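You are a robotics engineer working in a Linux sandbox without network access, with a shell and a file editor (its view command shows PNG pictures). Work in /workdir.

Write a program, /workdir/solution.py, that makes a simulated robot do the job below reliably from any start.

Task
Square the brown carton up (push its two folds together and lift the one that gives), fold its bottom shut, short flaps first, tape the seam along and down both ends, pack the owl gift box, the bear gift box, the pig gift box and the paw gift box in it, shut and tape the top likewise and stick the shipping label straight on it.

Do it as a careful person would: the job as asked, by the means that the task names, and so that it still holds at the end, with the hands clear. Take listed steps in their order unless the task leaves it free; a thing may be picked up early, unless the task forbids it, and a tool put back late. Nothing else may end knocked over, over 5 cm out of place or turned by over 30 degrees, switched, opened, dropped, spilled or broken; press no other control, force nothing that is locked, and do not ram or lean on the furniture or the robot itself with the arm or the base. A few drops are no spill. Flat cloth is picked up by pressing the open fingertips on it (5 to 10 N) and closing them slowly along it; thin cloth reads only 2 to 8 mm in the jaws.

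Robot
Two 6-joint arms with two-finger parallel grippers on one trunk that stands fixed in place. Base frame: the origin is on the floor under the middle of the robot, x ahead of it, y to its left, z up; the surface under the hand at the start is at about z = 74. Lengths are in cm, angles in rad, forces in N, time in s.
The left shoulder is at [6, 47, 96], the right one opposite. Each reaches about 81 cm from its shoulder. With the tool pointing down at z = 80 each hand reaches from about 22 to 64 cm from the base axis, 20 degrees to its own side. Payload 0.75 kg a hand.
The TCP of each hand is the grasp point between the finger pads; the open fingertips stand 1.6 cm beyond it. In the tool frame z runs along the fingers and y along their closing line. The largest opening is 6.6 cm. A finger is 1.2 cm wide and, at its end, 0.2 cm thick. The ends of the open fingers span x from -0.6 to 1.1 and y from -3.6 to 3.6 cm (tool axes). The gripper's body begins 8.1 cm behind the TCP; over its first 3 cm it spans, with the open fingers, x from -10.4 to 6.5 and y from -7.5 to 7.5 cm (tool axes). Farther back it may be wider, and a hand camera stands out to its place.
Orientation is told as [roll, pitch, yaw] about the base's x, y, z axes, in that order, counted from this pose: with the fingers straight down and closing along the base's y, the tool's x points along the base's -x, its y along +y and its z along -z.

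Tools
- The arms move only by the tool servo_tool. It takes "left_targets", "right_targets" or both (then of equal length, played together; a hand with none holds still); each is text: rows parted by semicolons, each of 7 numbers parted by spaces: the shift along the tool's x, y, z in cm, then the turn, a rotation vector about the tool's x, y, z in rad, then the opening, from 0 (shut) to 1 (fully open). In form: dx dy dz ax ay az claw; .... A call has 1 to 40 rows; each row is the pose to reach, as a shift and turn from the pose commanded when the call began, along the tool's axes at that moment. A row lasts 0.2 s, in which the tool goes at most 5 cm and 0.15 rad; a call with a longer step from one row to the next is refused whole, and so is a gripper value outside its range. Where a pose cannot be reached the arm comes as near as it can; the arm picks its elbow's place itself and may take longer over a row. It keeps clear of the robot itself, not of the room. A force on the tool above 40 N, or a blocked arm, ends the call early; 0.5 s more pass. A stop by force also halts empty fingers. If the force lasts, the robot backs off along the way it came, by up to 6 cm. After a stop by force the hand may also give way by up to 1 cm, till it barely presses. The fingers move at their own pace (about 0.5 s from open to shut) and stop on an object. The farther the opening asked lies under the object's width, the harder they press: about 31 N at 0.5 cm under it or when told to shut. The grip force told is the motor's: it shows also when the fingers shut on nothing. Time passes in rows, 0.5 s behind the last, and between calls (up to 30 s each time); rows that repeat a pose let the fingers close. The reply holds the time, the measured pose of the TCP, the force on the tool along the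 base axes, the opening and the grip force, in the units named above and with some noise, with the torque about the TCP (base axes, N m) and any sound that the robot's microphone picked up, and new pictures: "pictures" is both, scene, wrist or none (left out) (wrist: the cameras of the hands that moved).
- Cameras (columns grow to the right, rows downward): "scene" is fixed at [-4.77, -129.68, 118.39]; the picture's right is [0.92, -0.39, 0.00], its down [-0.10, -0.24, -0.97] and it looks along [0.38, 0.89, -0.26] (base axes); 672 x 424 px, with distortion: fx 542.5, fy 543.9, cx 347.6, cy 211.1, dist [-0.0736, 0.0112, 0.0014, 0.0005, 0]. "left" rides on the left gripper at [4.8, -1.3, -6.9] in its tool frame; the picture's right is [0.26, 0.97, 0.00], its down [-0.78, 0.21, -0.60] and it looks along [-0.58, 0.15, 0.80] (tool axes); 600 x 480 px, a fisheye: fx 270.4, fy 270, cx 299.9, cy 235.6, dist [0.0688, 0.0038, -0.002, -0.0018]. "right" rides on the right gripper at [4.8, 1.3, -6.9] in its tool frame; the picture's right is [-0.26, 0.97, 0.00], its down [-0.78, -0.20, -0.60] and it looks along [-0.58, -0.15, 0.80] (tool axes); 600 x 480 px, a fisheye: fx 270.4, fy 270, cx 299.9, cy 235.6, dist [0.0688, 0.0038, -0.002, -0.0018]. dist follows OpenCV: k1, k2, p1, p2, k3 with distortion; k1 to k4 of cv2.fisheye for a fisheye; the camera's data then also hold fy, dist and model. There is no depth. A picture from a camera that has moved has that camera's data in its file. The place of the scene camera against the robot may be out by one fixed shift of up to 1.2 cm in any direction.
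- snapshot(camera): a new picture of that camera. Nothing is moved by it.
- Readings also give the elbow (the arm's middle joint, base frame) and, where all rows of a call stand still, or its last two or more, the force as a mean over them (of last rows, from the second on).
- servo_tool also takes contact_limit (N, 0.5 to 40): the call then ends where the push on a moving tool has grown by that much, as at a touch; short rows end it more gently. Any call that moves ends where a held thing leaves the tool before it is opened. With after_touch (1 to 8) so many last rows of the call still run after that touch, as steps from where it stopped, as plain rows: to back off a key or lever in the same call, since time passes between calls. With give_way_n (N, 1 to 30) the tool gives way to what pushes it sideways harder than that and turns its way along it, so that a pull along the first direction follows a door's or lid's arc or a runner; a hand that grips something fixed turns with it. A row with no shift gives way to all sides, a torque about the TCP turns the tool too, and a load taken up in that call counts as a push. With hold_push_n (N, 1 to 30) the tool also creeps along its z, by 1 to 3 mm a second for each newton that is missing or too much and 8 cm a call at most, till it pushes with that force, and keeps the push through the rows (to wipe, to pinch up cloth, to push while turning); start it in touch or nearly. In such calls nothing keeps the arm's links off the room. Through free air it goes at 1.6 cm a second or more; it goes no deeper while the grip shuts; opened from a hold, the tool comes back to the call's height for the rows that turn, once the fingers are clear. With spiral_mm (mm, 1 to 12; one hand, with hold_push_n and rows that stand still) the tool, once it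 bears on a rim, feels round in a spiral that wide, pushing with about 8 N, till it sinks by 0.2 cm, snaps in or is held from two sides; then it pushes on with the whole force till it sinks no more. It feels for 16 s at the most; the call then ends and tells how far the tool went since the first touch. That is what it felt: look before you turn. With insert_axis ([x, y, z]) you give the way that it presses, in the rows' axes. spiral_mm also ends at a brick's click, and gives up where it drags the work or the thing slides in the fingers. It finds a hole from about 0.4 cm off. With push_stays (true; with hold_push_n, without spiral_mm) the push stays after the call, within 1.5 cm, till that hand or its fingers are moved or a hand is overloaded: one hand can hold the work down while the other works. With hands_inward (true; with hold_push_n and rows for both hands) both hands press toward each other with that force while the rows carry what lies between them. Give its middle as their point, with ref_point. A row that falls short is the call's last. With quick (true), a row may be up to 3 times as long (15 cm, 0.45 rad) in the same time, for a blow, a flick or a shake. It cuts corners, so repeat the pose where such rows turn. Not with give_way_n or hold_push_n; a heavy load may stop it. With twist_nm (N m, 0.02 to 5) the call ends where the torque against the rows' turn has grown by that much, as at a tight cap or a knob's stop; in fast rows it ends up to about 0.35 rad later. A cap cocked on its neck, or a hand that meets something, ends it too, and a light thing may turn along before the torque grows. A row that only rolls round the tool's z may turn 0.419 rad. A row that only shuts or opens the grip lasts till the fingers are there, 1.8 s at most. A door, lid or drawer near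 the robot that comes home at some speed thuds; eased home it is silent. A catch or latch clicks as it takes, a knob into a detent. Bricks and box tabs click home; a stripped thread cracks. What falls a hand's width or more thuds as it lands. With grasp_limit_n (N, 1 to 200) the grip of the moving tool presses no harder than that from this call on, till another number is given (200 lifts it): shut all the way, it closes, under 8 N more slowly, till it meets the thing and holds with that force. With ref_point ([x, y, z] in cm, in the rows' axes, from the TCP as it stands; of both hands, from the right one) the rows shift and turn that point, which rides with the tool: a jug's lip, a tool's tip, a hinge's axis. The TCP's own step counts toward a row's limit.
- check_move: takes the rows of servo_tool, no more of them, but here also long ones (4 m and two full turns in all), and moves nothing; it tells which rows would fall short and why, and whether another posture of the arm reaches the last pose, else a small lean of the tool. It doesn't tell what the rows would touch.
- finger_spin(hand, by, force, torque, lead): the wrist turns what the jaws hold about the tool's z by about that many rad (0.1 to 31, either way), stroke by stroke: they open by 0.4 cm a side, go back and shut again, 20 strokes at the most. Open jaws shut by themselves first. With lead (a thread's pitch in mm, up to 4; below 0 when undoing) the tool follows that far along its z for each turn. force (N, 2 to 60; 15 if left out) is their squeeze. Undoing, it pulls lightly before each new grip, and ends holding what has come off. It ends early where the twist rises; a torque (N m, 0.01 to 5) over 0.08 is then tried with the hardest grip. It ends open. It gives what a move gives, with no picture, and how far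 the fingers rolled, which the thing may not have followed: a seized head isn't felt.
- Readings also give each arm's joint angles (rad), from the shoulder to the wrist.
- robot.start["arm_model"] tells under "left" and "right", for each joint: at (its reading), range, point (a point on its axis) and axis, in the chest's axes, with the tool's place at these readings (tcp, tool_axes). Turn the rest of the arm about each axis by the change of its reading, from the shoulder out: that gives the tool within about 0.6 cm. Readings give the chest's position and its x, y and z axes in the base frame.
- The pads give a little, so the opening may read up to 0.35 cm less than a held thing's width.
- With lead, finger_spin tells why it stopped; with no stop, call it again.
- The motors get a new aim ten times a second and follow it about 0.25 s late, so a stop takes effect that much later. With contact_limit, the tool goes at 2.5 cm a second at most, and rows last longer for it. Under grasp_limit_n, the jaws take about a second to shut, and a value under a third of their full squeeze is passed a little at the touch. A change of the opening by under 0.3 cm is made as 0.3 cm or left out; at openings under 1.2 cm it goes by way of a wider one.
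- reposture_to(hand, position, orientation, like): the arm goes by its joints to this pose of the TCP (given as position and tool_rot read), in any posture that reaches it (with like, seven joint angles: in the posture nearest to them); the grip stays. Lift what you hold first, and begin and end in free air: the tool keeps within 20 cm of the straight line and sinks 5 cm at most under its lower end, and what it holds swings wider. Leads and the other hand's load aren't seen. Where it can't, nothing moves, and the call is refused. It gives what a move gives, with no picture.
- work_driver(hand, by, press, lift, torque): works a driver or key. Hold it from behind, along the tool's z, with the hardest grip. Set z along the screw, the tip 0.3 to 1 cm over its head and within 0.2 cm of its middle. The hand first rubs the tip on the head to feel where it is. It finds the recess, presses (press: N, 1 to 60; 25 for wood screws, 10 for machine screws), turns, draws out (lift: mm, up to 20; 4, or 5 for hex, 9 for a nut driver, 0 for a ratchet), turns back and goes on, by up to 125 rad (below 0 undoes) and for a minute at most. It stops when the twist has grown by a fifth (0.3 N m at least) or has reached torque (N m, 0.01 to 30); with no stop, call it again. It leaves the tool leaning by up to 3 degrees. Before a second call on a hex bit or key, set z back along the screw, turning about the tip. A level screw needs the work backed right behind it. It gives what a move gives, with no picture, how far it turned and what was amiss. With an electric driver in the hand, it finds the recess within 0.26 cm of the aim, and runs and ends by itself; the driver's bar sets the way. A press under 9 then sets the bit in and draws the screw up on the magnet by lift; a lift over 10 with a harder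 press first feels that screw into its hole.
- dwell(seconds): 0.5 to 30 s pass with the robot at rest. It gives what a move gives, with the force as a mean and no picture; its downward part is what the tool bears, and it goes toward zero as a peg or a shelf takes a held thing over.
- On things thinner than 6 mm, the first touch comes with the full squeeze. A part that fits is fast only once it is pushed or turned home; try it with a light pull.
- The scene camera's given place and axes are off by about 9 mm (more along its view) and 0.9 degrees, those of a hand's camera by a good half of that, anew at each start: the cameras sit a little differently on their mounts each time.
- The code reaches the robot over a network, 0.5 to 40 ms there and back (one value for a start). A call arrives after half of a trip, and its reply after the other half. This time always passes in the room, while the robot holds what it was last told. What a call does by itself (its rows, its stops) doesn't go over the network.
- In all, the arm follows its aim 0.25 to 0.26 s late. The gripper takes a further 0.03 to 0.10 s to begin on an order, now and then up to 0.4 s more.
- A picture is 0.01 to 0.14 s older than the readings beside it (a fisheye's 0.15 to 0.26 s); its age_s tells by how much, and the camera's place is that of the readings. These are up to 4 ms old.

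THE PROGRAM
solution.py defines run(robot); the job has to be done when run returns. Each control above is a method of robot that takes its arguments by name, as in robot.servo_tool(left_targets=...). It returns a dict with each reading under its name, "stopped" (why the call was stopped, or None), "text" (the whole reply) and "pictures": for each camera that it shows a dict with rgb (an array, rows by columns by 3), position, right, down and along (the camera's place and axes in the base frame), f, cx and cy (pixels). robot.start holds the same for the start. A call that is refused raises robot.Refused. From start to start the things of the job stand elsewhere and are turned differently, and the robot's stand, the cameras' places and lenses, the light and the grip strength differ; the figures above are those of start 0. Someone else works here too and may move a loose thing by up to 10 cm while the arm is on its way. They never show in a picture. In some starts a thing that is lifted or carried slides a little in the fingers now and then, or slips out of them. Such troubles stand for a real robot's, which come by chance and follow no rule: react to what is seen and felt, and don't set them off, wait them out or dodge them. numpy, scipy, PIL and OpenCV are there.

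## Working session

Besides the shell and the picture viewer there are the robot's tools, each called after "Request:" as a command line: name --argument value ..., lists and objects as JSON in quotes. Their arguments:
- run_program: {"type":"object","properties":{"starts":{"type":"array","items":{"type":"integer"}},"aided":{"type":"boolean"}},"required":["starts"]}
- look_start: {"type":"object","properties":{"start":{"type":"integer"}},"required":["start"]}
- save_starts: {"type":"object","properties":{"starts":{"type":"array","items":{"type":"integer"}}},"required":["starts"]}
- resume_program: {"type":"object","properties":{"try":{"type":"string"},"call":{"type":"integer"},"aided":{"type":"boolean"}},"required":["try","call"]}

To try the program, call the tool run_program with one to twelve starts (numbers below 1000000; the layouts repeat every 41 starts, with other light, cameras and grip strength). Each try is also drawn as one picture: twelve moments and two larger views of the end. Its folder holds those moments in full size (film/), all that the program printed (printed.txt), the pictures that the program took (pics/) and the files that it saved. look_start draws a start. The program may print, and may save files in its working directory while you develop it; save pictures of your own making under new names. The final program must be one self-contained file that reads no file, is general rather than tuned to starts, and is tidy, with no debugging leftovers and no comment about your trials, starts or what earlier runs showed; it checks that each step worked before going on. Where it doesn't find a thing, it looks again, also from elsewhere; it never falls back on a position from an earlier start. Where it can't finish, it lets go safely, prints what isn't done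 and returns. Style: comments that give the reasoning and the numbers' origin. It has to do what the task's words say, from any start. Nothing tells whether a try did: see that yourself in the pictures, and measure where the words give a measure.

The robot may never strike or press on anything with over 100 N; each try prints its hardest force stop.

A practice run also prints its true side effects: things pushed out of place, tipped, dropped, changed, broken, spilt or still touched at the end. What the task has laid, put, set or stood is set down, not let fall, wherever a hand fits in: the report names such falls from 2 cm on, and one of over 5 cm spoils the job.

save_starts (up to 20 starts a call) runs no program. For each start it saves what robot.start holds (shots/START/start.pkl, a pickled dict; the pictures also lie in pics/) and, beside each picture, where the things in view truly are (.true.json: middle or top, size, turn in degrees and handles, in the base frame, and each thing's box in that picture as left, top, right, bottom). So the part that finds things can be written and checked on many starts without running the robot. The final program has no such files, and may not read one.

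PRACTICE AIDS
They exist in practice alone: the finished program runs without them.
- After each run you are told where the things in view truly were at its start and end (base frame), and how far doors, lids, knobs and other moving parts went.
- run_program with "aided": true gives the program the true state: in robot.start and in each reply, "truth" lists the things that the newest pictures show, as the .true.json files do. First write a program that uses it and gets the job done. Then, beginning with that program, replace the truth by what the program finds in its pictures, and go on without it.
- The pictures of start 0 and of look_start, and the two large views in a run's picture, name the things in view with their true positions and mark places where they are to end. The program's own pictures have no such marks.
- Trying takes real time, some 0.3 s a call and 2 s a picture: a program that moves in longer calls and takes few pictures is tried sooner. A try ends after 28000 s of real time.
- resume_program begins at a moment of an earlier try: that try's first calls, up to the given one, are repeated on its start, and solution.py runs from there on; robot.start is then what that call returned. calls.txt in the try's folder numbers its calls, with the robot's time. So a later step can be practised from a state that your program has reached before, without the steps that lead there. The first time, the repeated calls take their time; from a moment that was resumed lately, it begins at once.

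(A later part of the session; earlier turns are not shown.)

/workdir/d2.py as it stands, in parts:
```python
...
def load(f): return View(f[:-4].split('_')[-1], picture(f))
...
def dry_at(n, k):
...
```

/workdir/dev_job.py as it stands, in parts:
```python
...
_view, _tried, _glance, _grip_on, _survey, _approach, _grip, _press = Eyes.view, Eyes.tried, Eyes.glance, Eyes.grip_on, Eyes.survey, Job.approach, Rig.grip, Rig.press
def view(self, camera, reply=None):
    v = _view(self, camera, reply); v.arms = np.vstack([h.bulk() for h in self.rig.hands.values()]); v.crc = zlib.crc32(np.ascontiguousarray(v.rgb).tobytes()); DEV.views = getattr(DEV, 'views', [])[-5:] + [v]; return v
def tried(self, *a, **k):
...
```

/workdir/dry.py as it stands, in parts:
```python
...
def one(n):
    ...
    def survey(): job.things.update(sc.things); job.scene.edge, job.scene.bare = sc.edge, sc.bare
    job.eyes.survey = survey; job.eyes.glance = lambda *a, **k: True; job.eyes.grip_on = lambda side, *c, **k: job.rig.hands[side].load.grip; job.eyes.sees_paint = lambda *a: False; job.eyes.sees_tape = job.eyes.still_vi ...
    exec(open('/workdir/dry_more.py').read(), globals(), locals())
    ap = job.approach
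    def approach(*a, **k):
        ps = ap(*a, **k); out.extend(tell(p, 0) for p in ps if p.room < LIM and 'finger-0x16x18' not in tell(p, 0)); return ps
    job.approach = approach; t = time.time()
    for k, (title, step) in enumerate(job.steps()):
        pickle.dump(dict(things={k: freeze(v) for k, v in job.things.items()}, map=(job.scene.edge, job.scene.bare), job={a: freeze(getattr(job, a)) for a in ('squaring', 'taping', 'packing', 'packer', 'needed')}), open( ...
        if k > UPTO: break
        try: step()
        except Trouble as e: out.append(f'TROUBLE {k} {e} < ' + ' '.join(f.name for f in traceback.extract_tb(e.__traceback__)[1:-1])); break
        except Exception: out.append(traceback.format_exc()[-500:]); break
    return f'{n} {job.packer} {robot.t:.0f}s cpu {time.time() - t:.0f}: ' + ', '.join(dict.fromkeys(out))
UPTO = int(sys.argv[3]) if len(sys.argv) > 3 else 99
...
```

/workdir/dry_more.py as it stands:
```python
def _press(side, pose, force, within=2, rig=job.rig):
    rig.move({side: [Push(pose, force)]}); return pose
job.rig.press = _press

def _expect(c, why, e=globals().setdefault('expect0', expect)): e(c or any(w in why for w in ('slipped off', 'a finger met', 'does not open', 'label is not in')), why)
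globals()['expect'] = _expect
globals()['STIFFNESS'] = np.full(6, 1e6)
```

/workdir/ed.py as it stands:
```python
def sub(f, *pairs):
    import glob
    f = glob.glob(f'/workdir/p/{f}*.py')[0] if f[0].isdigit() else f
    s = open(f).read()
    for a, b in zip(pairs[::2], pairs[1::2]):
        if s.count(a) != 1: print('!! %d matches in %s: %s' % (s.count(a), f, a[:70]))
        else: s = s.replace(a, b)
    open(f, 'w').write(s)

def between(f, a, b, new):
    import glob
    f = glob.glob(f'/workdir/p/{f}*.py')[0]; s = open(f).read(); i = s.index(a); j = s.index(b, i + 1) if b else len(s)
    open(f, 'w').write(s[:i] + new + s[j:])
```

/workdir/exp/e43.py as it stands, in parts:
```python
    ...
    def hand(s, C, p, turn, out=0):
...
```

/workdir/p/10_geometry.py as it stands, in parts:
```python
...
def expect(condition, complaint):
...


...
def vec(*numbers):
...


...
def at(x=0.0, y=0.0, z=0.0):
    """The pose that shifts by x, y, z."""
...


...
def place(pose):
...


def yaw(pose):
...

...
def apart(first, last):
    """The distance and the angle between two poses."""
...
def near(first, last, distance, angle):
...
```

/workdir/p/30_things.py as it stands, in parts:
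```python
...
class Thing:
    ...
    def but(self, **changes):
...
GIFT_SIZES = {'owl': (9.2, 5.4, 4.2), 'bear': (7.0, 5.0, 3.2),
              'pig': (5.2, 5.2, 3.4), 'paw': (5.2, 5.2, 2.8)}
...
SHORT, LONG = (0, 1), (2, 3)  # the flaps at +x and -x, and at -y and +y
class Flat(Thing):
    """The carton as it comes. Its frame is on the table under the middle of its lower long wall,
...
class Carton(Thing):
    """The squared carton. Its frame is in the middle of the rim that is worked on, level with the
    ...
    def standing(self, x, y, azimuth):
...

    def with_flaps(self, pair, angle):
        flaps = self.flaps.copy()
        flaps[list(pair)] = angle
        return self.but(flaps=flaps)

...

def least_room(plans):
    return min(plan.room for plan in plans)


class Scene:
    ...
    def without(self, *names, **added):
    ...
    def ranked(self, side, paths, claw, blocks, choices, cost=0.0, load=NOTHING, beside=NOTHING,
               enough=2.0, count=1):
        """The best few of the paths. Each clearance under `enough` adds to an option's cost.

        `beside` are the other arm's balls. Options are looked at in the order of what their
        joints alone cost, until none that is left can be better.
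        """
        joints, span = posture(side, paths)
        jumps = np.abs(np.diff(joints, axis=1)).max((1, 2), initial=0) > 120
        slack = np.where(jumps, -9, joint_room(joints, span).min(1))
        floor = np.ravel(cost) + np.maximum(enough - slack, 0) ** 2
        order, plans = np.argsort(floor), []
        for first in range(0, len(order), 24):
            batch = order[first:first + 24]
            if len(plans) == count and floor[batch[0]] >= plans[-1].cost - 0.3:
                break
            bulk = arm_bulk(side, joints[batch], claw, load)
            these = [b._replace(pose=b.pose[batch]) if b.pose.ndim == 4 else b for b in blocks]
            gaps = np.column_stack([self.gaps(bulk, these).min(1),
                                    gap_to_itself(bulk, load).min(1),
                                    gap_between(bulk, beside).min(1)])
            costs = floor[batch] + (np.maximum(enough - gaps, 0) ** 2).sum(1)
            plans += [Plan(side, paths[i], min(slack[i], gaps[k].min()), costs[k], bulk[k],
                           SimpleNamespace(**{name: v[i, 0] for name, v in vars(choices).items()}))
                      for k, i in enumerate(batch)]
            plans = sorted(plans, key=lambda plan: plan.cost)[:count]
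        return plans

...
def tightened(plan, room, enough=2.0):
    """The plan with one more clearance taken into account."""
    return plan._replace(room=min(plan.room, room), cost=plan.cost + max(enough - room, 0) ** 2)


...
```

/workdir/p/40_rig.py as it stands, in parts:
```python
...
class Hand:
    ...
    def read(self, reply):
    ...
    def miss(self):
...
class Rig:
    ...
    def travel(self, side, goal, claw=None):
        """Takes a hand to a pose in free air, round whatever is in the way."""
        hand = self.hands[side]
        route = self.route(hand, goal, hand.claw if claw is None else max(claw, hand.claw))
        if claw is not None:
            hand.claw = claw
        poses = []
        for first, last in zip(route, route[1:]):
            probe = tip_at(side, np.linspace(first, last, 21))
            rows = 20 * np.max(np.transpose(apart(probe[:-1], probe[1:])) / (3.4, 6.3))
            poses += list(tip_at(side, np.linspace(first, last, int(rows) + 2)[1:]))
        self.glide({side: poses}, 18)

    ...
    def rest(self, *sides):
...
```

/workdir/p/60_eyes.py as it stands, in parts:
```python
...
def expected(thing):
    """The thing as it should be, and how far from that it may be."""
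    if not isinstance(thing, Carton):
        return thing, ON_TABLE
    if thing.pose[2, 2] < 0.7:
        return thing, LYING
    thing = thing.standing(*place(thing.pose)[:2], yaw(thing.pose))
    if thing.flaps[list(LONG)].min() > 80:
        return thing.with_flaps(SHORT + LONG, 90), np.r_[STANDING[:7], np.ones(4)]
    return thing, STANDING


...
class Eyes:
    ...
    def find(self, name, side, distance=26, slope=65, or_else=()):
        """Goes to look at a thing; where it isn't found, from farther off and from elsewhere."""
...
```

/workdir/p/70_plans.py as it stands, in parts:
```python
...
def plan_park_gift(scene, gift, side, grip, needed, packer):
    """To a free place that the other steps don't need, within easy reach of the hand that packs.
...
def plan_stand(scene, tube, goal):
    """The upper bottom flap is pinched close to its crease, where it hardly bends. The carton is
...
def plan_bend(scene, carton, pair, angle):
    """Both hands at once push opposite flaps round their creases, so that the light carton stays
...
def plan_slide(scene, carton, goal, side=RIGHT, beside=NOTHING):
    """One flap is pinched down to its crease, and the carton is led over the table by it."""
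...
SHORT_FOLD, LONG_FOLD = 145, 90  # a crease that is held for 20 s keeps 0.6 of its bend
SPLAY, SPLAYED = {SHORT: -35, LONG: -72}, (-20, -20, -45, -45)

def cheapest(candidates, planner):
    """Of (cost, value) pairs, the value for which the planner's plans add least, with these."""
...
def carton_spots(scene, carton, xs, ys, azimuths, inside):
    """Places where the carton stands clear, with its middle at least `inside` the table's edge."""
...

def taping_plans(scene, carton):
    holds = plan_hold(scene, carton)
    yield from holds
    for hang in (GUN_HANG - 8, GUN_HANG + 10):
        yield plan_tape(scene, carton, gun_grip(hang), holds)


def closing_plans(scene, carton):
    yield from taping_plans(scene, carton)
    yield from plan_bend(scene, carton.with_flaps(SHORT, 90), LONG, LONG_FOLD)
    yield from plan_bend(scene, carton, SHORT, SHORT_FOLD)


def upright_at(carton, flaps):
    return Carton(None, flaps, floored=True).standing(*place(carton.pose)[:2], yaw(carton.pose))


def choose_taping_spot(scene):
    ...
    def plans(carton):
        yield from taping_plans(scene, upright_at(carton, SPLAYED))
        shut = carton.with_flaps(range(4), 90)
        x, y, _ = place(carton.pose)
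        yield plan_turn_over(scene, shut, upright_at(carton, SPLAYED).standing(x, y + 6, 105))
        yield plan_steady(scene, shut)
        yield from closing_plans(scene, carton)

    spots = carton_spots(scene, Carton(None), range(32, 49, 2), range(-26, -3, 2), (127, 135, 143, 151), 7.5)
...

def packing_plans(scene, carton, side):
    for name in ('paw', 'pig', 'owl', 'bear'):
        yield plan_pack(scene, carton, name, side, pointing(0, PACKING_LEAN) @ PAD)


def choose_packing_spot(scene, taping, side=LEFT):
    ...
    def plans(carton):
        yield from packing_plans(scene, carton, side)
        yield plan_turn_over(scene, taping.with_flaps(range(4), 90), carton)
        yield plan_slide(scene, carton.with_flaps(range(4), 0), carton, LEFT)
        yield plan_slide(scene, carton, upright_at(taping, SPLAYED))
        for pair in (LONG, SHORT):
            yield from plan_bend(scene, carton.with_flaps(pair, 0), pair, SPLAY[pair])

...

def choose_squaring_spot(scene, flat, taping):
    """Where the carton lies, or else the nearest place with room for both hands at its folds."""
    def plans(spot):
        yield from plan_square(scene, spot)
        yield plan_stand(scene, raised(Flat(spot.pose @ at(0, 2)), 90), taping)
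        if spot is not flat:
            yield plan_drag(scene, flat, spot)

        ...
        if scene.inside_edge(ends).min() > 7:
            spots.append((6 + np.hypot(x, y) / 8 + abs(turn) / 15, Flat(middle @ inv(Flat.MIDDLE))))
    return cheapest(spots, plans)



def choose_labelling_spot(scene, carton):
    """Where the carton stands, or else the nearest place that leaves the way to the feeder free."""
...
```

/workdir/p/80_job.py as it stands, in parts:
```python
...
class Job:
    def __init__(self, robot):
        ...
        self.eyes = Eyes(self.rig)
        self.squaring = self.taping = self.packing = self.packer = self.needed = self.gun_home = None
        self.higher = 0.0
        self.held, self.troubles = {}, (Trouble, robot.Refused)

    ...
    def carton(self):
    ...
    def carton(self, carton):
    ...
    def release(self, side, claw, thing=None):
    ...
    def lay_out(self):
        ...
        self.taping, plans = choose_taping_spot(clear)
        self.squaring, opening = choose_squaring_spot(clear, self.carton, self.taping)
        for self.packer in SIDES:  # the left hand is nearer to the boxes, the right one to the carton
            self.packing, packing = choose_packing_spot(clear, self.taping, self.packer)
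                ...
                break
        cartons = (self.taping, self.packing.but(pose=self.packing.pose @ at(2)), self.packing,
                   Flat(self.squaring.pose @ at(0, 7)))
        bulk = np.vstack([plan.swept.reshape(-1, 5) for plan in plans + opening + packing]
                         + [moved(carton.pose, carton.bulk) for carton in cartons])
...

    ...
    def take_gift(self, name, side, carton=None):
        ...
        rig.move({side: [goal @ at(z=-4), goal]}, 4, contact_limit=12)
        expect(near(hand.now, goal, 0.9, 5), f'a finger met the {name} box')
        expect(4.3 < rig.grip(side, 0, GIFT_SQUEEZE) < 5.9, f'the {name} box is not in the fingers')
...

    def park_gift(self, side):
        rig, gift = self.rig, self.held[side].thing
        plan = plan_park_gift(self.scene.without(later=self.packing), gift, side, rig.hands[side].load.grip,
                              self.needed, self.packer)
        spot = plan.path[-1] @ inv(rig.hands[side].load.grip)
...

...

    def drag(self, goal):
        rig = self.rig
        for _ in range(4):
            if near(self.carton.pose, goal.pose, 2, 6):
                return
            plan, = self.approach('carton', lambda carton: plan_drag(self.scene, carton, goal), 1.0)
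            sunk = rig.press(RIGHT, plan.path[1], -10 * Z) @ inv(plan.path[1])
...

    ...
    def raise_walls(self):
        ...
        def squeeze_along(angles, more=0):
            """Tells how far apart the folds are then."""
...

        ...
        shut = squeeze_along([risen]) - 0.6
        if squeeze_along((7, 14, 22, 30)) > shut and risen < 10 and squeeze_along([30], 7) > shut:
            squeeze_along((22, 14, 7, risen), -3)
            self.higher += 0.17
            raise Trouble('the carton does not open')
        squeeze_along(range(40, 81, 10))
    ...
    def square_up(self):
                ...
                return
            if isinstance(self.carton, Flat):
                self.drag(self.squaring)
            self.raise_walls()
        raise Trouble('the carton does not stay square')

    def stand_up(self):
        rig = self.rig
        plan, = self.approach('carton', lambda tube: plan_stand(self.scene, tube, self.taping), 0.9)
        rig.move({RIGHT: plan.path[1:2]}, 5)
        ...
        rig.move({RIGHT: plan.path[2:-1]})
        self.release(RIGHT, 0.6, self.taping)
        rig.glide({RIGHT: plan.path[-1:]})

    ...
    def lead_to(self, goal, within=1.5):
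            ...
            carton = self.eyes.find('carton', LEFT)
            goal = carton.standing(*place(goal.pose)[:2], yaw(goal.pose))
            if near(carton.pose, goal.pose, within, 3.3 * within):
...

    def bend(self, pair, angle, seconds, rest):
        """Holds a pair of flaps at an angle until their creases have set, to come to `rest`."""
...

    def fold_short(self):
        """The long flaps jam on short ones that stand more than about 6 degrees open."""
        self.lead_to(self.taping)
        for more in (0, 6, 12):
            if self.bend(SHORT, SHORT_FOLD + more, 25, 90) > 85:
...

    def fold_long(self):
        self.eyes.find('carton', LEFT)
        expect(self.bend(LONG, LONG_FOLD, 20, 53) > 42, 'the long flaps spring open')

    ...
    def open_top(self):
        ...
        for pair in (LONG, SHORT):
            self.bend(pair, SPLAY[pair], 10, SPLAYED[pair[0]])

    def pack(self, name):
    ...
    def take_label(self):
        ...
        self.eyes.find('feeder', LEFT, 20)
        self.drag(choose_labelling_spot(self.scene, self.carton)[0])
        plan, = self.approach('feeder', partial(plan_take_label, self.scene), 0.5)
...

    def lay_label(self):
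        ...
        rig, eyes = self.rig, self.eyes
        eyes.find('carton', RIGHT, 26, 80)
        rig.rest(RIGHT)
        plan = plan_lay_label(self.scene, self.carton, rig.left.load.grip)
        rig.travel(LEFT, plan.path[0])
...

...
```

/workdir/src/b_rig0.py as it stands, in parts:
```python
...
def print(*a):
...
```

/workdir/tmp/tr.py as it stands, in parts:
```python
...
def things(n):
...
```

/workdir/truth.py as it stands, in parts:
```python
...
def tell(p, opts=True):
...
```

```bash
cd /workdir && export OMP_NUM_THREADS=1 OPENBLAS_NUM_THREADS=1; cat > tmp/e.py <<'E'
from ed import *
sub('30', '''def least_room(plans):''', '''def shortfall(room, enough):
    """What too little clearance costs; a collision costs far more."""
    return np.maximum(enough - room, 0) ** 2 + 30 * np.maximum(0.1 - room, 0)


def least_room(plans):''',
 'np.maximum(enough - slack, 0) ** 2', 'shortfall(slack, enough)',
 '(np.maximum(enough - gaps, 0) ** 2).sum(1)', 'shortfall(gaps, enough).sum(1)',
 'max(enough - room, 0) ** 2)\n', 'shortfall(room, enough))\n')
sub('40', '''        route = self.route(hand, goal, hand.claw if claw is None else max(claw, hand.claw))
        if claw is not None:
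            hand.claw = claw
        poses = []
''', '''        if claw is None or hand.load.grip is not None:
            claw = hand.claw
        route = self.route(hand, goal, max(claw, hand.claw))
        hand.claw, poses = claw, []
''')
sub('60', "def view(self, camera, reply=None):\n        picture = (reply or self.rig.robot.snapshot(camera=camera))", "def view(self, camera):\n        picture = self.rig.robot.snapshot(camera=camera)")
sub('70', '''def closing_plans(scene, carton):
    yield from taping_plans(scene, carton)
    yield from plan_bend(scene, carton.with_flaps(SHORT, 90), LONG, LONG_FOLD)
    yield from plan_bend(scene, carton, SHORT, SHORT_FOLD)


''', '', '''        yield from closing_plans(scene, carton)
''', '''        yield from taping_plans(scene, carton)
        for end in (carton, upright_at(carton, SPLAYED)):
            yield from plan_bend(scene, end.with_flaps(SHORT, 90), LONG, LONG_FOLD)
''', '''def packing_plans(''', '''def choose_folding_spot(scene, taping):
    """For the short flaps the left hand points straight down, so the taping spot may be too far."""
    def plans(carton):
        for end in (carton, upright_at(carton, SPLAYED)):
            yield from plan_bend(scene, end, SHORT, SHORT_FOLD)
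            if carton is not taping:
                yield plan_slide(scene, end.with_flaps(SHORT, 90), end.put_at(taping))

    return cheapest([(0, taping), *spots_near(scene, taping, range(-8, 5, 2), range(0, 15, 2), (0, -15, -30), 3)], plans)


def packing_plans(''', '''def taping_plans(''', '''def spots_near(scene, carton, xs, ys, turns, bother):
    x, y, _ = place(carton.pose)
    for cost, spot in carton_spots(scene, carton, x + vec(*xs), y + vec(*ys), yaw(carton.pose) + vec(*turns), 7):
        yield cost + bother + apart(spot.pose, carton.pose)[0] / 8, spot


def taping_plans(''', '''    x, y, _ = place(carton.pose)
    spots = carton_spots(scene, carton, x + np.arange(-8, 5, 2), y + np.arange(-16, 9, 2), [yaw(carton.pose)], 6)
    return cheapest([(0, carton), *((cost + 8 + apart(spot.pose, carton.pose)[0] / 8, spot)
                                    for cost, spot in spots)], plans)
''', '''    return cheapest([(0, carton), *spots_near(scene, carton, range(-8, 5, 2), range(-16, 9, 2), [0], 8)], plans)
''', "Carton(None, flaps, floored=True).standing(*place(carton.pose)[:2], yaw(carton.pose))", "Carton(None, flaps, floored=True).put_at(carton)",
 '''def choose_squaring_spot(scene, flat, taping):
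    """Where the carton lies, or else the nearest place with room for both hands at its folds."""''', '''def choose_squaring_spot(scene, flat, folding):
    """Where the carton lies, or else the nearest place with room for both hands at its folds. The
    fingertips slide it far better than they turn it."""''', "90), taping)\n        if spot is not flat", "90), folding)\n        if spot is not flat",
 "abs(turn) / 15, Flat", "abs(turn) / 2, Flat", "    return cheapest(spots, plans)\n\n\n\n", "    return cheapest(spots, plans)\n\n\n")
sub('30', '''    def with_flaps(''', '''    def put_at(self, other):
        return self.standing(*place(other.pose)[:2], yaw(other.pose))

    def with_flaps(''')
sub('60', "thing.standing(*place(thing.pose)[:2], yaw(thing.pose))", "thing.put_at(thing)")
sub('80', "self.squaring = self.taping", "self.folding = self.taping",
 '''        self.squaring, opening = choose_squaring_spot(clear, self.carton, self.taping)
''', '''        self.folding, folding = choose_folding_spot(clear, self.taping)
        squaring, opening = choose_squaring_spot(clear, self.carton, self.folding)
''', '''cartons = (self.taping, self.packing.but(pose=self.packing.pose @ at(2)), self.packing,
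                   Flat(self.squaring.pose''', '''cartons = (self.taping, self.folding, self.packing.but(pose=self.packing.pose @ at(2)), self.packing,
                   Flat(squaring.pose''', "plans + opening + packing]", "plans + folding + opening + packing]",
 "expect(near(hand.now, goal, 0.9, 5), f'a finger met the {name} box')", "expect(hand.miss[2] < self.things[name].half[2] - 0.5, f'a finger met the {name} box')",
 '''        plan = plan_park_gift(self.scene.without(later=self.packing), gift, side, rig.hands[side].load.grip,
                              self.needed, self.packer)''', '''        scene = self.scene.without(later=self.packing) if side == self.packer else self.scene
        plan = plan_park_gift(scene, gift, side, rig.hands[side].load.grip, self.needed, self.packer)''',
 '''        if squeeze_along((7, 14, 22, 30)) > shut and risen < 10 and squeeze_along([30], 7) > shut:
            squeeze_along((22, 14, 7, risen), -3)
            self.higher += 0.17
''', '''        if squeeze_along((7, 14, 22, 30)) > shut and risen < 10:
            self.higher += 0.17
            squeeze_along((22, 14, 7, risen), -3)
''', "self.higher = 0.0", "self.higher = 0.06  # the fingertips come to rest that much too low",
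 '''            if isinstance(self.carton, Flat):
                self.drag(self.squaring)
''', '''            if isinstance(self.carton, Flat):
                self.drag(lambda: choose_squaring_spot(self.scene, self.carton, self.folding))
''', "plan_stand(self.scene, tube, self.taping)", "plan_stand(self.scene, tube, self.folding)", "self.release(RIGHT, 0.6, self.taping)", "self.release(RIGHT, 0.6, self.folding)",
 "carton.standing(*place(goal.pose)[:2], yaw(goal.pose))", "carton.put_at(goal)",
 "        self.lead_to(self.taping)\n        for more", "        self.lead_to(self.folding)\n        for more",
 "    def fold_long(self):\n        self.eyes.find('carton', LEFT)", "    def fold_long(self):\n        self.lead_to(self.taping)",
 "self.drag(choose_labelling_spot(self.scene, self.carton)[0])", "self.drag(lambda: choose_labelling_spot(self.scene, self.carton))",
 "        eyes.find('carton', RIGHT, 26, 80)\n        rig.rest(RIGHT)\n", "",
 '''    def drag(self, goal):
        rig = self.rig
        for _ in range(4):
            if near(self.carton.pose, goal.pose, 2, 6):
                return
''', '''    def drag(self, chooser):
        """The carton may turn as it is dragged, so its goal is chosen anew each time."""
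        rig = self.rig
        for _ in range(5):
            goal, _ = chooser()
            if goal is self.carton:
                return
''')
E
PYTHONPATH=. python3 tmp/e.py; sed -i "s/'squaring', 'taping'/'folding', 'taping'/" dry.py dev_job.py; sed -i "s/def view(self, camera, reply=None)/def view(self, camera)/; s/_view(self, camera, reply)/_view(self, camera)/" dev_job.py
sed -i "s/return f'{n} {job.packer} {robot.t:.0f}s cpu {time.time() - t:.0f}: '/return f'{n}{job.packer[0]}{\"F\" * (job.folding is not job.taping)} cpu{time.time() - t:.0f}: '/" dry.py
timeout 570 python3 dry.py "range(40)" 0.3
```

```text
0l cpu34: bend/l 0.1 rail-0x22x8@9
1l cpu47: bend/l 0.1 rail-0x22x8@10
2lF cpu46: bend/l 0.1 rail-0x22x8@10
3l cpu56: bend/l 0.1 rail-0x22x8@10
4l cpu42: bend/l 0.1 rail-0x22x8@10
5l cpu60: drag/r 0.0 other, bend/l 0.1 rail-0x22x8@10
6lF cpu68: bend/l 0.1 rail-0x22x8@10
7l cpu41: bend/l 0.1 rail-0x22x8@10
8l cpu55: bend/l 0.1 rail-0x22x8@10
9l cpu40: take_gift/l 0.2 finger-11x8x0@2, bend/l 0.1 rail-0x22x8@10
10l cpu48: bend/l 0.1 rail-0x22x8@10
11rF cpu35: bend/l -0.1 reach@5, jump right q4 22
12lF cpu39: bend/l 0.1 rail-0x22x8@9
13l cpu39: take_gift/l 0.2 finger-11x8x0@2, bend/l 0.1 rail-0x22x8@10
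14l cpu37: bend/l 0.1 rail-0x22x8@10
15l cpu43: bend/l 0.1 rail-0x22x8@10
16l cpu47: bend/l 0.1 rail-0x22x8@10, jump right q6 26, jump right q6 27, jump right q6 24, jump right q6 25
17lF cpu42: square/l 0.1 rail-11x12x7@1, bend/l 0.1 rail-0x22x8@9, jump right q4 23
18lF cpu50: take_gift/l 0.1 finger-11x12x7@2, bend/l 0.1 rail-0x22x8@10
19l cpu42: bend/l 0.1 rail-0x22x8@10
20l cpu46: bend/l 0.1 rail-0x22x8@10
21l cpu47: bend/l 0.1 rail-0x22x8@10
22lF cpu36: square/l 0.1 other, bend/l 0.1 rail-0x22x8@10
23l cpu56: bend/l 0.1 rail-0x22x8@10
```

```bash
cd /workdir && export OMP_NUM_THREADS=1 OPENBLAS_NUM_THREADS=1; pkill -f dry.py; cat > tmp/t.py <<'E'
exec(open('d2.py').read())
job=dry_at(0,5); sc=job.scene.without(*GIFT_SIZES,'feeder'); print(place(job.taping.pose),yaw(job.taping.pose))
for p in ((35,0,90),(35,-4,120),(35,-8,135),(35,-12,135),(35,-15,135)):
  for fl in (0,-20):
    c=Carton(None,(0,0,fl,fl)).standing(*p); P=plan_bend(sc,c,SHORT,145); print(p,fl,*[tell(q)+' c%.1f'%q.cost for q in P])
E
python3 tmp/t.py
```

```text
[ 36.  -10.   92.1] 143.0
(35, 0, 90) 0 bend/l 0.1 rail-0x22x8@9 lean=8 tilt=0 roll=-180 y=0 c5.5 bend/r 0.1 rail-0x22x8@9 lean=8 tilt=0 roll=-180 y=0 c8.5
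(35, 0, 90) -20 bend/l 0.2 finger-0x16x18@10 lean=0 tilt=0 roll=45 y=0 c2.1 bend/r 0.4 finger-0x16x18@10 lean=8 tilt=0 roll=-180 y=0 c4.1
(35, -4, 120) 0 bend/l 0.2 finger-0x16x18@10 lean=0 tilt=0 roll=-135 y=0 c2.6 bend/r 0.1 rail-0x22x8@9 lean=8 tilt=0 roll=-180 y=0 c5.5
(35, -4, 120) -20 bend/l 0.2 finger-0x16x18@10 lean=0 tilt=0 roll=-135 y=0 c1.9 bend/r 0.4 finger-0x16x18@10 lean=8 tilt=0 roll=-180 y=0 c1.6
(35, -8, 135) 0 bend/l 0.1 rail-0x22x8@9 lean=8 tilt=0 roll=-180 y=0 c5.5 bend/r 0.2 finger-0x16x18@10 lean=0 tilt=0 roll=135 y=0 c2.7
(35, -8, 135) -20 bend/l 0.4 finger-0x16x18@10 lean=8 tilt=0 roll=-180 y=0 c1.6 bend/r 0.2 finger-0x16x18@10 lean=0 tilt=0 roll=135 y=0 c1.9
(35, -12, 135) 0 bend/l -0.4 finger-0x16x18@10 lean=8 tilt=-15 roll=-135 y=-2 c22.0 bend/r 0.2 finger-0x16x18@10 lean=0 tilt=-15 roll=-135 y=-2 c4.1
(35, -12, 135) -20 bend/l 0.3 finger-0x16x18@10 lean=8 tilt=-15 roll=-180 y=-2 c3.5 bend/r 0.2 finger-0x16x18@10 lean=0 tilt=0 roll=135 y=0 c1.9
(35, -15, 135) 0 bend/l -0.5 finger-0x16x18@10 lean=8 tilt=-28 roll=-90 y=-2 c41.2 bend/r 0.2 finger-0x16x18@10 lean=0 tilt=15 roll=135 y=2 c5.2
(35, -15, 135) -20 bend/l -0.8 finger-0x16x18@10 lean=8 tilt=-28 roll=-135 y=-2 c36.9 bend/r 0.4 finger-0x16x18@10 lean=8 tilt=0 roll=-180 y=0 c2.4
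```

```bash
cd /workdir && export OMP_NUM_THREADS=1 OPENBLAS_NUM_THREADS=1; cat > tmp/e.py <<'E'
from ed import *
sub('70', '''        for end in (carton, upright_at(carton, SPLAYED)):
            yield from plan_bend(scene, end, SHORT, SHORT_FOLD)
            if carton is not taping:
                yield plan_slide(scene, end.with_flaps(SHORT, 90), end.put_at(taping))
''', '''        for end in (carton.with_flaps(LONG, EASED), upright_at(carton, SPLAYED)):
            yield from plan_bend(scene, end, SHORT, SHORT_FOLD)
            if carton is not taping:
                yield plan_slide(scene, end.with_flaps(SHORT, 90), end.put_at(taping))
        yield from plan_bend(scene, carton, LONG, SPLAY[EASED])
''', '''SPLAY, SPLAYED = {SHORT: -35, LONG: -72}, (-20, -20, -45, -45)''', '''EASED, SPREAD = -20, -45  # flaps that stand so are out of a hand's way, or of a loaded one's
SPLAY, SPLAYED = {EASED: -35, SPREAD: -72}, (EASED, EASED, SPREAD, SPREAD)''', "pair, SPLAY[pair])", "pair, SPLAY[SPLAYED[pair[0]]])",
 '''        for end in (carton, upright_at(carton, SPLAYED)):
            yield from plan_bend(scene, end.with''', '''        for end in (carton.with_flaps(LONG, EASED), upright_at(carton, SPLAYED)):
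            yield from plan_bend(scene, end.with''')
sub('80', '''        self.lead_to(self.folding)
''', '''        self.lead_to(self.folding)
        self.splay(LONG, EASED)
''', '''            self.bend(pair, SPLAY[pair], 10, SPLAYED[pair[0]])
''', '''            self.splay(pair, SPLAYED[pair[0]])
''', '''    def fold_short(self):''', '''    def splay(self, pair, rest):
        if self.carton.flaps[list(pair)].max() > rest / 2:
            self.bend(pair, SPLAY[rest], 10, rest)

    def fold_short(self):''')
E
PYTHONPATH=. python3 tmp/e.py; (python3 dry.py "range(40)" 0.3 > tmp/dry.txt 2>&1 &) ; cat p/50_view.py p/55_fit.py; sed -n 1,70p truth.py
```

```text
# ==== Seeing ======================================================================================

class View:
    """One picture and its camera, whose frame has x to the right, y down and z ahead."""

    def __init__(self, camera, picture, arms=NOTHING):
        self.camera, self.rgb = camera, np.asarray(picture['rgb'])
        u, _, vt = np.linalg.svd(np.column_stack([picture[k] for k in ('right', 'down', 'along')]))
        self.pose = at(*picture['position'])
        self.pose[:3, :3] = u @ vt
        self.focal = vec(picture['f'], picture.get('fy', picture['f']))
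        self.centre = vec(picture['cx'], picture['cy'])
        # Either kind of lens as a table: a ray's angle from the axis, and its radius in the picture.
        k = vec(*picture.get('dist', [0] * 5))
        if picture.get('model') == 'fisheye':
            self.angles = np.linspace(0, 1.5, 300)
            self.radii = self.angles * np.polyval([*k[::-1], 1], self.angles ** 2)
        else:
            self.angles = np.linspace(0, 0.95, 300)
            self.radii = np.tan(self.angles) * np.polyval([k[1], k[0], 1], np.tan(self.angles) ** 2)
        self.clear = ~self.hidden_by(arms)

    @property
    @lru_cache(maxsize=3)
    def colour(self):
        """Red and blue against green, and brightness. In logarithms, shade changes only the last."""
        r, g, b = np.moveaxis(np.log(cv2.GaussianBlur(np.float32(self.rgb), (0, 0), 0.8) + 8), -1, 0)
        return np.dstack([r - g, b - g, (r + g + b) / 3])

    @property
    @lru_cache(maxsize=3)
    def slopes(self):
        """The colour's change from pixel to pixel, scaled so that 1 stands well out of the grain."""
        slopes = np.array(np.gradient(self.colour * np.float32((1.5, 1.5, 1)), axis=(1, 0)))
        return slopes / max(1.5 * np.median(norm(slopes)[:, self.clear]), 0.012)

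    def project(self, points, pose=None):
        p = apply(inv(self.pose if pose is None else pose), points)
        radius = norm(p[..., :2]) + 1e-9
        scale = np.interp(np.arctan2(radius, p[..., 2]), self.angles, self.radii) / radius
        return p[..., :2] * scale[..., None] * self.focal + self.centre

    def rays(self, pixels):
        """Unit vectors through pixels, in the camera's frame."""
        flat = (pixels - self.centre) / self.focal
        radius = norm(flat)[..., None] + 1e-9
        angle = np.interp(radius, self.radii, self.angles)
        return np.concatenate([flat / radius * np.sin(angle), np.cos(angle)], -1)

    @staticmethod
    def sample(image, pixels):
        """The image's values at these pixels, 0 outside it."""
        count = pixels.size // 2
        rows = np.resize(np.float32(pixels), (count // 256 + 1, 256, 2))
        values = cv2.remap(np.asarray(image, np.float32), rows, None, cv2.INTER_LINEAR)
        return values.reshape(len(rows) * 256, -1)[:count].reshape(pixels.shape[:-1] + image.shape[2:])

    def covered_by(self, bulk):
        """The pixels that these balls cover."""
        rows, columns = self.rgb.shape[:2]
        rays = self.rays(np.dstack(np.meshgrid(np.arange(2, columns, 4), np.arange(2, rows, 4))))
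        centres = apply(inv(self.pose), bulk[:, :3])
        limits = np.sqrt(np.maximum(norm(centres) ** 2 - bulk[:, 3] ** 2, 0))
        return cv2.resize(np.uint8((rays @ centres.T > limits).any(-1)), (columns, rows)) > 0

    def hidden_by(self, arms):
        """The dark grey pixels where the arms should be, and those beyond the lens's rim."""
        rows, columns = self.rgb.shape[:2]
        distance = norm(arms[:, :3] - place(self.pose))
        arms = balls(arms[:, :3], arms[:, 3] + 0.5 + 0.05 * distance)[distance > arms[:, 3] + 2]
        dark = self.colour[..., 2] < np.percentile(self.colour[..., 2], 70) - 0.55
        dark &= norm(self.colour[..., :2]) < 0.3
        rim = self.rays(np.dstack(np.meshgrid(range(columns), range(rows))))[..., 2] < cos(60)
        return ndimage.binary_dilation(self.covered_by(arms) & dark | rim, iterations=5, border_value=1)


def robust_fit(terms, values, guess, scale):
    """Least squares that go on from a guess and leave out the values far from it."""
    for _ in range(8):
        misses = ((values - guess) / scale).reshape(len(values), -1)
        weights = np.maximum(1 - norm(misses) ** 2, 1e-3)
        factors = np.linalg.lstsq((terms.T * weights).T, (values.T * weights).T, rcond=1e-3)[0]
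        guess = terms @ factors
    return factors


def map_table(scene, views):
    """Finds the table's near edge and where foreign things stand on it.

    A cell is taken if many of the views show another colour than the table's at it or next to it;
    that also finds thin upright things. Lamps of different colours tint the table unevenly, so its
    colour is fitted as a smooth field, to the ground amid the job's things.
    """
    cells = np.dstack([*np.meshgrid(MAP_X, MAP_Y, indexing='ij'), np.full(scene.bare.shape, TABLE)])
    x, y = (cells[..., 0] - 45) / 30, cells[..., 1] / 50
    terms = np.dstack([np.ones_like(x), x, y, x * y / 3, x * x / 3, y * y / 3])
    known = np.vstack([moved(b.pose, filling(b.half + 1, 1.6)) for b in scene.blocks()])
    marks = np.array([place(b.pose) for b in scene.blocks()])
    amid = cv2.fillConvexPoly(np.zeros(x.shape, np.uint8), cv2.convexHull(
        np.int32(2 * (marks[:, [1, 0]] - (MAP_Y[0], MAP_X[0])))), 1) > 0
    near = ndimage.distance_transform_edt(~amid) < 20
    bare, behind, other = (np.zeros(x.shape, bool) for _ in range(3))
    votes, voters = np.zeros((2, *x.shape))
    for view in views:
        pixels = view.project(cells)
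        colour = view.sample(cv2.medianBlur(view.colour, 3), pixels)
        clear = view.sample(view.clear, pixels) > 0.99
        covered = view.sample(view.covered_by(known), pixels) > 0
        if view.camera in SIDES:  # a hand's tilt is too uncertain for flat angles
            clear &= norm(cells - place(view.pose)) < 1.7 * (view.pose[2, 3] - TABLE)
        ground = near & clear & ~covered
        if ground.sum() > 1000:
            scale = vec(0.09, 0.13, 0.6)
            off = colour - terms @ robust_fit(terms[ground], colour[ground],
                                              np.median(colour[ground], 0), scale)
            alike = (norm(off / scale) < 1) & (off[..., 2] < 0.35)
            bare |= clear & ~covered & ndimage.binary_opening(alike, iterations=2)
            other |= clear & ~covered & ~alike
            behind |= clear & covered
            steep = clear & ~covered & (view.camera in SIDES)
            votes += steep & (ndimage.uniform_filter(np.float32(steep & ~alike), 7) > 0.1)
            voters += steep
    patches = ndimage.label(bare | behind | amid)[0]
    bare &= np.isin(patches, patches[amid])
    first = bare.argmax(0)
    rims = [j for j, i in enumerate(first) if other[max(i - 4, 0):i, j].any() and MAP_X[i] < 40]
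    expect(len(rims) > 30, 'the near edge of the table is not seen')
    edge = MAP_X[first[rims]]
    scene.edge = robust_fit(np.vander(MAP_Y[rims], 2), edge, np.percentile(edge, 35), 5.0)
    free = bare | behind | amid | (scene.inside_edge(cells) < 3)
    free = ~ndimage.binary_opening(~free, iterations=2, border_value=1)
    ours = np.min([gap_to_block(balls(cells[:, :, None], 4), block) for block in scene.blocks()], 0) < 0
    free &= (votes <= 0.3 * voters) | ours | amid | (scene.inside_edge(cells) < 4)
    scene.bare = (ndimage.distance_transform_edt(free) - ndimage.distance_transform_edt(~free)) / 2


# ---- Fitting an outline to a picture's edges

def hidden(eye, points, blocks):
    """Which points lie behind a block. Blocks are shrunk a little, not to hide their own edges."""
    behind = np.zeros(len(points), bool)
    for block in blocks:
        start, *ends = apply(inv(block.pose), np.vstack([eye, points]))
        half = np.maximum(block.half - 0.25, 0.001)
        low, high = ((sign * half - start) / (ends - start + 1e-9) for sign in (-1, 1))
        enter, leave = np.minimum(low, high).max(1), np.maximum(low, high).min(1)
        behind |= (0 < enter) & (enter < leave) & (enter < 1 - 0.5 / norm(ends - start))
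    return behind


def edges_across(view, pixels, tangents, reach):
    """For each point of an outline and each pixel's step across it, how surely there is an edge
    that runs the same way. A faint crease counts nearly as much as a stark edge."""
    normals = tangents[:, ::-1] * (1, -1)
    grid = (pixels + np.multiply.outer(np.arange(-reach, reach + 1), normals)
            + np.multiply.outer(vec(-3, -1, 1, 3), tangents)[:, None])
    du, dv = (view.sample(slope, grid).mean(0) for slope in view.slopes)
    across, along = (norm(du * way[:, :1] + dv * way[:, 1:]).T for way in (normals, tangents))
    peaks = (across == ndimage.maximum_filter1d(across, 3)) & (view.sample(view.clear, grid[1]).T > 0.5)
    return peaks * np.maximum(across ** 3 - 5 * across * along ** 2, 0) / (across ** 3 + 1)


def settle(edges, levers, weights, so_far, starts, blurs):
    """Lets each start climb to where most points lie on edges, first on blurred ones. `levers`
    tell how far the unknowns, which are scaled to a spread of 1, move each point across its edge.
    Where edges are dense, as in print, meeting one proves little."""
    reach, points = edges.shape[1] // 2, np.arange(len(edges))
    clutter = 0.12 + 2.5 * ndimage.gaussian_filter1d(edges, 10, mode='constant')
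    for blur in blurs:
        gain = np.log1p(ndimage.gaussian_filter1d(edges / clutter, blur, mode='constant') * 2.5 * blur)
        gain[:, [0, 1, -2, -1]] = 0
        pull = np.gradient(gain, axis=1)
        ease = inv(levers.T * weights @ levers / blur ** 2 + np.eye(starts.shape[1]))
        for _ in range(8):
            steps = np.clip(np.rint(starts @ levers.T).astype(int) + reach, 0, 2 * reach)
            starts = starts + 1.5 * (pull[points, steps] * weights @ levers - so_far - starts) @ ease
    return starts[np.argmax(gain[points, steps] @ weights - norm(so_far + starts) ** 2 / 2)]


class Sight:
    """The dashes of a thing's outline that a picture shows, if it was taken from `pose`.
    `others` are further blocks that may hide them."""

    def __init__(self, view, pose, thing, others):
        dashes = apply(thing.pose, thing.outline.reshape(-1, 3)).reshape(-1, 2, 3)
        pixels = view.project(dashes.mean(1), pose)
        facing = ~hidden(place(pose), dashes.mean(1), others + thing.blocks())
        seen = facing & (view.sample(view.clear, pixels) > 0.5)
        spans = (view.project(dashes[:, 1], pose) - view.project(dashes[:, 0], pose))[seen]
        self.view, self.share = view, seen.sum() / max(facing.sum(), 1)
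        self.seen, self.pixels = seen, pixels[seen]
        self.tangents = spans / np.maximum(norm(spans), 1e-6)[:, None]
        # Neighbouring dashes err alike, so only about every 4 cm or 20 pixels tell something new.
        self.weights = np.minimum(norm(spans) / 20, norm(dashes[:, 1] - dashes[:, 0])[seen] / 4)

    def shifts(self, pose, thing):
        """By how many pixels each dash moves across itself if camera and thing are so instead."""
        pixels = self.view.project(apply(thing.pose, thing.outline.mean(1)[self.seen]), pose)
        return ((pixels - self.pixels) * self.tangents[:, ::-1] * (1, -1)).sum(1)


def slopes(function, values):
    return np.transpose([function(values + 0.01 * unit) for unit in np.eye(len(values))]
                        - function(values)) / 0.01


def fit_outline(view, model, others, mean, spread, random):
    """Improves a Gaussian belief by one picture. `model` gives, for values of the unknowns, the
    camera's pose and the thing.

    Returns the new mean and covariance, the share of the outline that is in sight, and the share
    of that which lies on edges.
    """
    root, change = np.linalg.cholesky(spread + 1e-10 * np.eye(len(mean))), np.zeros(len(mean))
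    for reach, blurs, count in ((48, (7, 4, 2.5, 1.5), 200), (24, (4, 2.5, 1.5), 80), (10, (1.3,), 1)):
        sight = Sight(view, *model(mean + root @ change), others)
        if len(sight.pixels) < 8:
            return mean, spread, 0, 0
        levers = slopes(lambda change: sight.shifts(*model(mean + root @ change)), change)
        edges = edges_across(view, sight.pixels, sight.tangents, reach)
        starts = random.normal(size=(count, len(mean))) * np.linspace(0, reach / 40, count)[:, None]
        step = settle(edges, levers, sight.weights, change, starts, blurs)
        change = change + step
    steps = np.clip(np.rint(levers @ step).astype(int) + reach, 0, 2 * reach)
    met = ndimage.maximum_filter1d(edges, 5)[np.arange(len(edges)), steps]
    left = inv(levers.T * sight.weights * met @ levers / 1.5 ** 2 + np.eye(len(mean)))
    return mean + root @ change, root @ left @ root.T, sight.share, np.average(met, weights=sight.weights)


def true_thing(T, name, guess=None):
    """The true Thing from a dict of truth entries, or None."""
    from scipy.optimize import least_squares
    def unit(v): return np.asarray(v, float) / norm(np.asarray(v, float))
    if name in GIFT_SIZES:
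        t = T.get(name + ' gift box')
        return t and Gift(at(*t['centre']) @ rz(t['yaw']), t['size'])
    if name == 'feeder':
        t = T.get('shipping label')
        return t and Feeder(at(*t['centre']) @ rz(t['yaw'] + 90) @ at(-5.7))
    if name == 'label':
        t = T.get('shipping label')
        return t and Label(at(*t['centre']) @ rz(t['yaw'] + 90) @ at(-5.7))
    if name == 'gun':
        t = T.get('red tape gun')
        if not t: return None
        if t['tilt'] < 3: return Gun(at(*t['centre'][:2], 76.9) @ rz(t['yaw']) @ at(-9.33, -1.73))
        def res(p):
            G = guess.pose @ from_steps(p); u = G[:3, 0]
            return np.r_[(place(G) - t['handles'][0]) / .03, (place(G @ at(9.33, 1.73)) - t['centre']) / .03, (np.degrees(np.arccos(np.clip(G[2, 2], -1, 1))) - t['tilt']) / .3, wrap(yaw(G) - t['yaw']) / .3 * min(1, 8 * np.hypot(*u[:2]))]
        return Gun(guess.pose @ from_steps(least_squares(res, np.zeros(6)).x))
    if name == 'flat':
        t = T.get('brown carton inside')
        if not t: return None
        a = t['yaw'] + 90
        w = T.get('brown carton back wall')
        if w: d = np.subtract(w['centre'], w['pivot']); a = (a + atan2(d[1], d[0]) - 90) / 2
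        return Flat(at(*t['top'][:2], 74) @ rz(a) @ at(4.5))
    if name == 'carton':
        W = {s: T.get(f'brown carton {s} wall') for s in ('left', 'right', 'back')}
        s = 'right' if W['right'] else 'left'
        w = W[s]
        if not w: return None
        th = w['now']; x = -unit(w['axis']); d = unit(np.subtract(w['centre'], w['pivot']))
        if s == 'left': d = -d
        y = -Rotation.from_rotvec(x * np.radians(th - 1.25)).apply(d)
        if W['left'] and W['right']: y = unit(np.subtract(W['left']['centre'], W['right']['centre']))
        z = unit(np.cross(x, y)); y = np.cross(z, x)
        mid = np.mean([W[k]['centre'] for k in SIDES], 0) if W['left'] and W['right'] else np.array(w['centre']) + (11.17 if s == 'right' else -11.17) * y
        end = 'top' if guess.floored else 'bottom'
        kz = x if guess.floored else -x
        kx = y if y @ guess.pose[:3, 0] > 0 else -y
        K = at(*mid + 5.05 * kz); K[:3, :3] = np.column_stack([kx, np.cross(kz, kx), kz])
        names = (['left', 'right'] if kx @ y > 0 else ['right', 'left']) + (['front', 'back'] if K[:3, 1] @ z > 0 else ['back', 'front'])
        flaps = [T.get(f'brown carton {n} {end} flap', {'now': g})['now'] for n, g in zip(names, guess.flaps)]
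        e = K[:3, :3].T @ (-cos(th) * y + sin(th) * z)
        return Carton(K, flaps, guess.floored, wrap(atan2(e[1], e[0]) - 90, 180))
_ranked = Scene.ranked
def ranked(self, side, paths, claw, blocks, choices, cost=0.0, load=NOTHING, beside=NOTHING, enough=2.0, count=1):
    import sys
    plans = _ranked(self, side, paths, claw, blocks, choices, cost, load, beside, enough, count)
    fr = sys._getframe(1)
    while fr and not fr.f_code.co_name.startswith('plan_'): fr = fr.f_back
    name = fr.f_code.co_name[5:] if fr else '?'
    for p in plans:
        def why(p=p):
            q, span = posture(side, p.path); r = []
            J = np.minimum(q - JOINT_LOW, JOINT_HIGH - q) / 4; i, j = np.unravel_index(J.argmin(), J.shape); r.append((J.min(), f'q{j + 1}@{i}'))
            r.append(((REACH - span).min(), f'reach@{span.argmax()}'))
            if np.abs(np.diff(q, axis=0)).max(initial=0) > 120: r.append((-9, 'jump'))
            bl = [b for b in blocks if b.pose.ndim < 4]
            g = np.stack([self.gaps(p.swept[:, [k]], bl) for k in range(p.swept.shape[1])]); k, i, j = np.unravel_index(g.argmin(), g.shape)
            part = 'arm' if k < 13 else 'finger' if k < 35 else 'cam' if k == 35 else 'rail' if k < 46 else 'body' if k < 52 else 'dummy' if k < 55 else 'load'
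            what = ['foreign', 'table', 'bench', 'post', 'foot', 'foot'][j] if j < 6 else 'x'.join('%.0f' % (2 * h) for h in bl[j - 6].half)
            r.append((g.min(), f'{part}-{what}@{i}'))
            r.append((gap_to_itself(p.swept, load).min(), 'self')); g = gap_between(p.swept, beside); r.append((g.min(), f'beside@{g.argmin()}'))
            return min(r)
        p.choice._why = why; p.choice._name = name
    return plans
Scene.ranked = ranked
```

```bash
cd /workdir && sed -n 1,147p p/10_geometry.py; sleep 240; cat tmp/dry.txt | sed 's/, jump[^,]*//g; s/cpu//' | tr '\n' '|'
```

```text
"""Makes up a flat carton, packs four gift boxes in it, tapes it shut and labels it.

The parts of this file, in order: geometry, the arms' kinematics and bulk, the things and the
room that they leave, driving the arms, seeing, planning each step, and the job itself.

Lengths are in cm, angles in degrees, forces in N. A pose is a 4 x 4 matrix, or an array of
them: planning lays out every way of doing a step as an array [option, waypoint] and rates them
all at once. A hand's pose is that of the point between the ends of its fingers.
"""
import itertools
from collections import namedtuple
from contextlib import suppress
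from functools import lru_cache, partial
from types import SimpleNamespace

import cv2
import numpy as np
from scipy import ndimage
from scipy.linalg import block_diag
from scipy.spatial.transform import Rotation


class Trouble(Exception):
    """A step can't be done as things stand, or didn't work."""


def expect(condition, complaint):
    if not condition:
        raise Trouble(complaint)


# ==== Geometry ====================================================================================

X, Y, Z = np.eye(3)
inv = np.linalg.inv


def norm(vectors):
    return np.sqrt(np.einsum('...i,...i', vectors, vectors))


def vec(*numbers):
    return np.array(numbers, float)


def sin(angle):
    return np.sin(np.radians(angle))


def cos(angle):
    return np.cos(np.radians(angle))


def atan2(y, x):
    return np.degrees(np.arctan2(y, x))


def wrap(angle, period=360):
    return (angle + period / 2) % period - period / 2


def at(x=0.0, y=0.0, z=0.0):
    """The pose that shifts by x, y, z."""
    shift = np.stack(np.broadcast_arrays(x, y, z), -1)
    pose = np.tile(np.eye(4), shift.shape[:-1] + (1, 1))
    pose[..., :3, 3] = shift
    return pose


def about(axis, angle):
    """The pose that turns about axis 0, 1 or 2."""
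    pose = at(np.zeros(np.shape(angle)))
    i, j = (axis + 1) % 3, (axis + 2) % 3
    pose[..., i, i] = pose[..., j, j] = cos(angle)
    pose[..., j, i] = sin(angle)
    pose[..., i, j] = -pose[..., j, i]
    return pose


rx, ry, rz = (partial(about, axis) for axis in range(3))
DOWN = ry(180)  # the tool's axes at orientation [0, 0, 0]


def pointing(azimuth, lean, roll=0.0, tilt=0.0):
    """Fingers `lean` from straight down toward `azimuth`, and `tilt` to the left of that.

    At roll 0 they close across the lean, with the hand's camera on the underside.
    """
    return rz(azimuth) @ rx(tilt) @ ry(-np.asarray(lean)) @ rz(roll) @ DOWN


def place(pose):
    return pose[..., :3, 3]


def yaw(pose):
    return atan2(pose[..., 1, 0], pose[..., 0, 0])


def apply(pose, points):
    """Points [n, 3] given in the pose's frame, in the frame that the pose is given in."""
    return np.asarray(points) @ np.swapaxes(pose[..., :3, :3], -1, -2) + pose[..., None, :3, 3]


def to_steps(pose):
    """A pose as six numbers: its shift and its rotation vector."""
    turn = Rotation.from_matrix(pose[..., :3, :3].reshape(-1, 3, 3)).as_rotvec(degrees=True)
    return np.concatenate([place(pose), turn.reshape(place(pose).shape)], -1)


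def from_steps(steps):
    steps = np.asarray(steps, float)
    pose = at(steps[..., 0], steps[..., 1], steps[..., 2])
    turn = Rotation.from_rotvec(steps[..., 3:].reshape(-1, 3), degrees=True).as_matrix()
    pose[..., :3, :3] = turn.reshape(steps.shape[:-1] + (3, 3))
    return pose


def blend(first, last, share):
    return first @ from_steps(np.multiply.outer(share, to_steps(inv(first) @ last)))


def apart(first, last):
    """The distance and the angle between two poses."""
    steps = to_steps(inv(first) @ last)
    return norm(steps[..., :3]), norm(steps[..., 3:])


def near(first, last, distance, angle):
    return max(np.divide(apart(first, last), (distance, angle))) < 1


def lattice(*ranges):
    return np.array(list(itertools.product(*ranges)), float)


def options(**ranges):
    """Every combination of the values; each is a column, to broadcast against waypoints."""
    return SimpleNamespace(**dict(zip(ranges, lattice(*ranges.values()).T[..., None])))


def chain(*paths):
    """Paths [option, waypoint] joined end to end."""
    count = max(len(path) for path in paths)
    return np.concatenate([np.broadcast_to(path, (count,) + path.shape[1:]) for path in paths], 1)


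0l 32: |1l 42: |2lF 53: |3l 54: |4l 37: |5l 58: drag/r 0.0 other|6lF 69: |7l 40: |8l 54: |9l 37: take_gift/l 0.2 finger-11x8x0@2|10l 47: |11rF 37: jump right q4 22|
```

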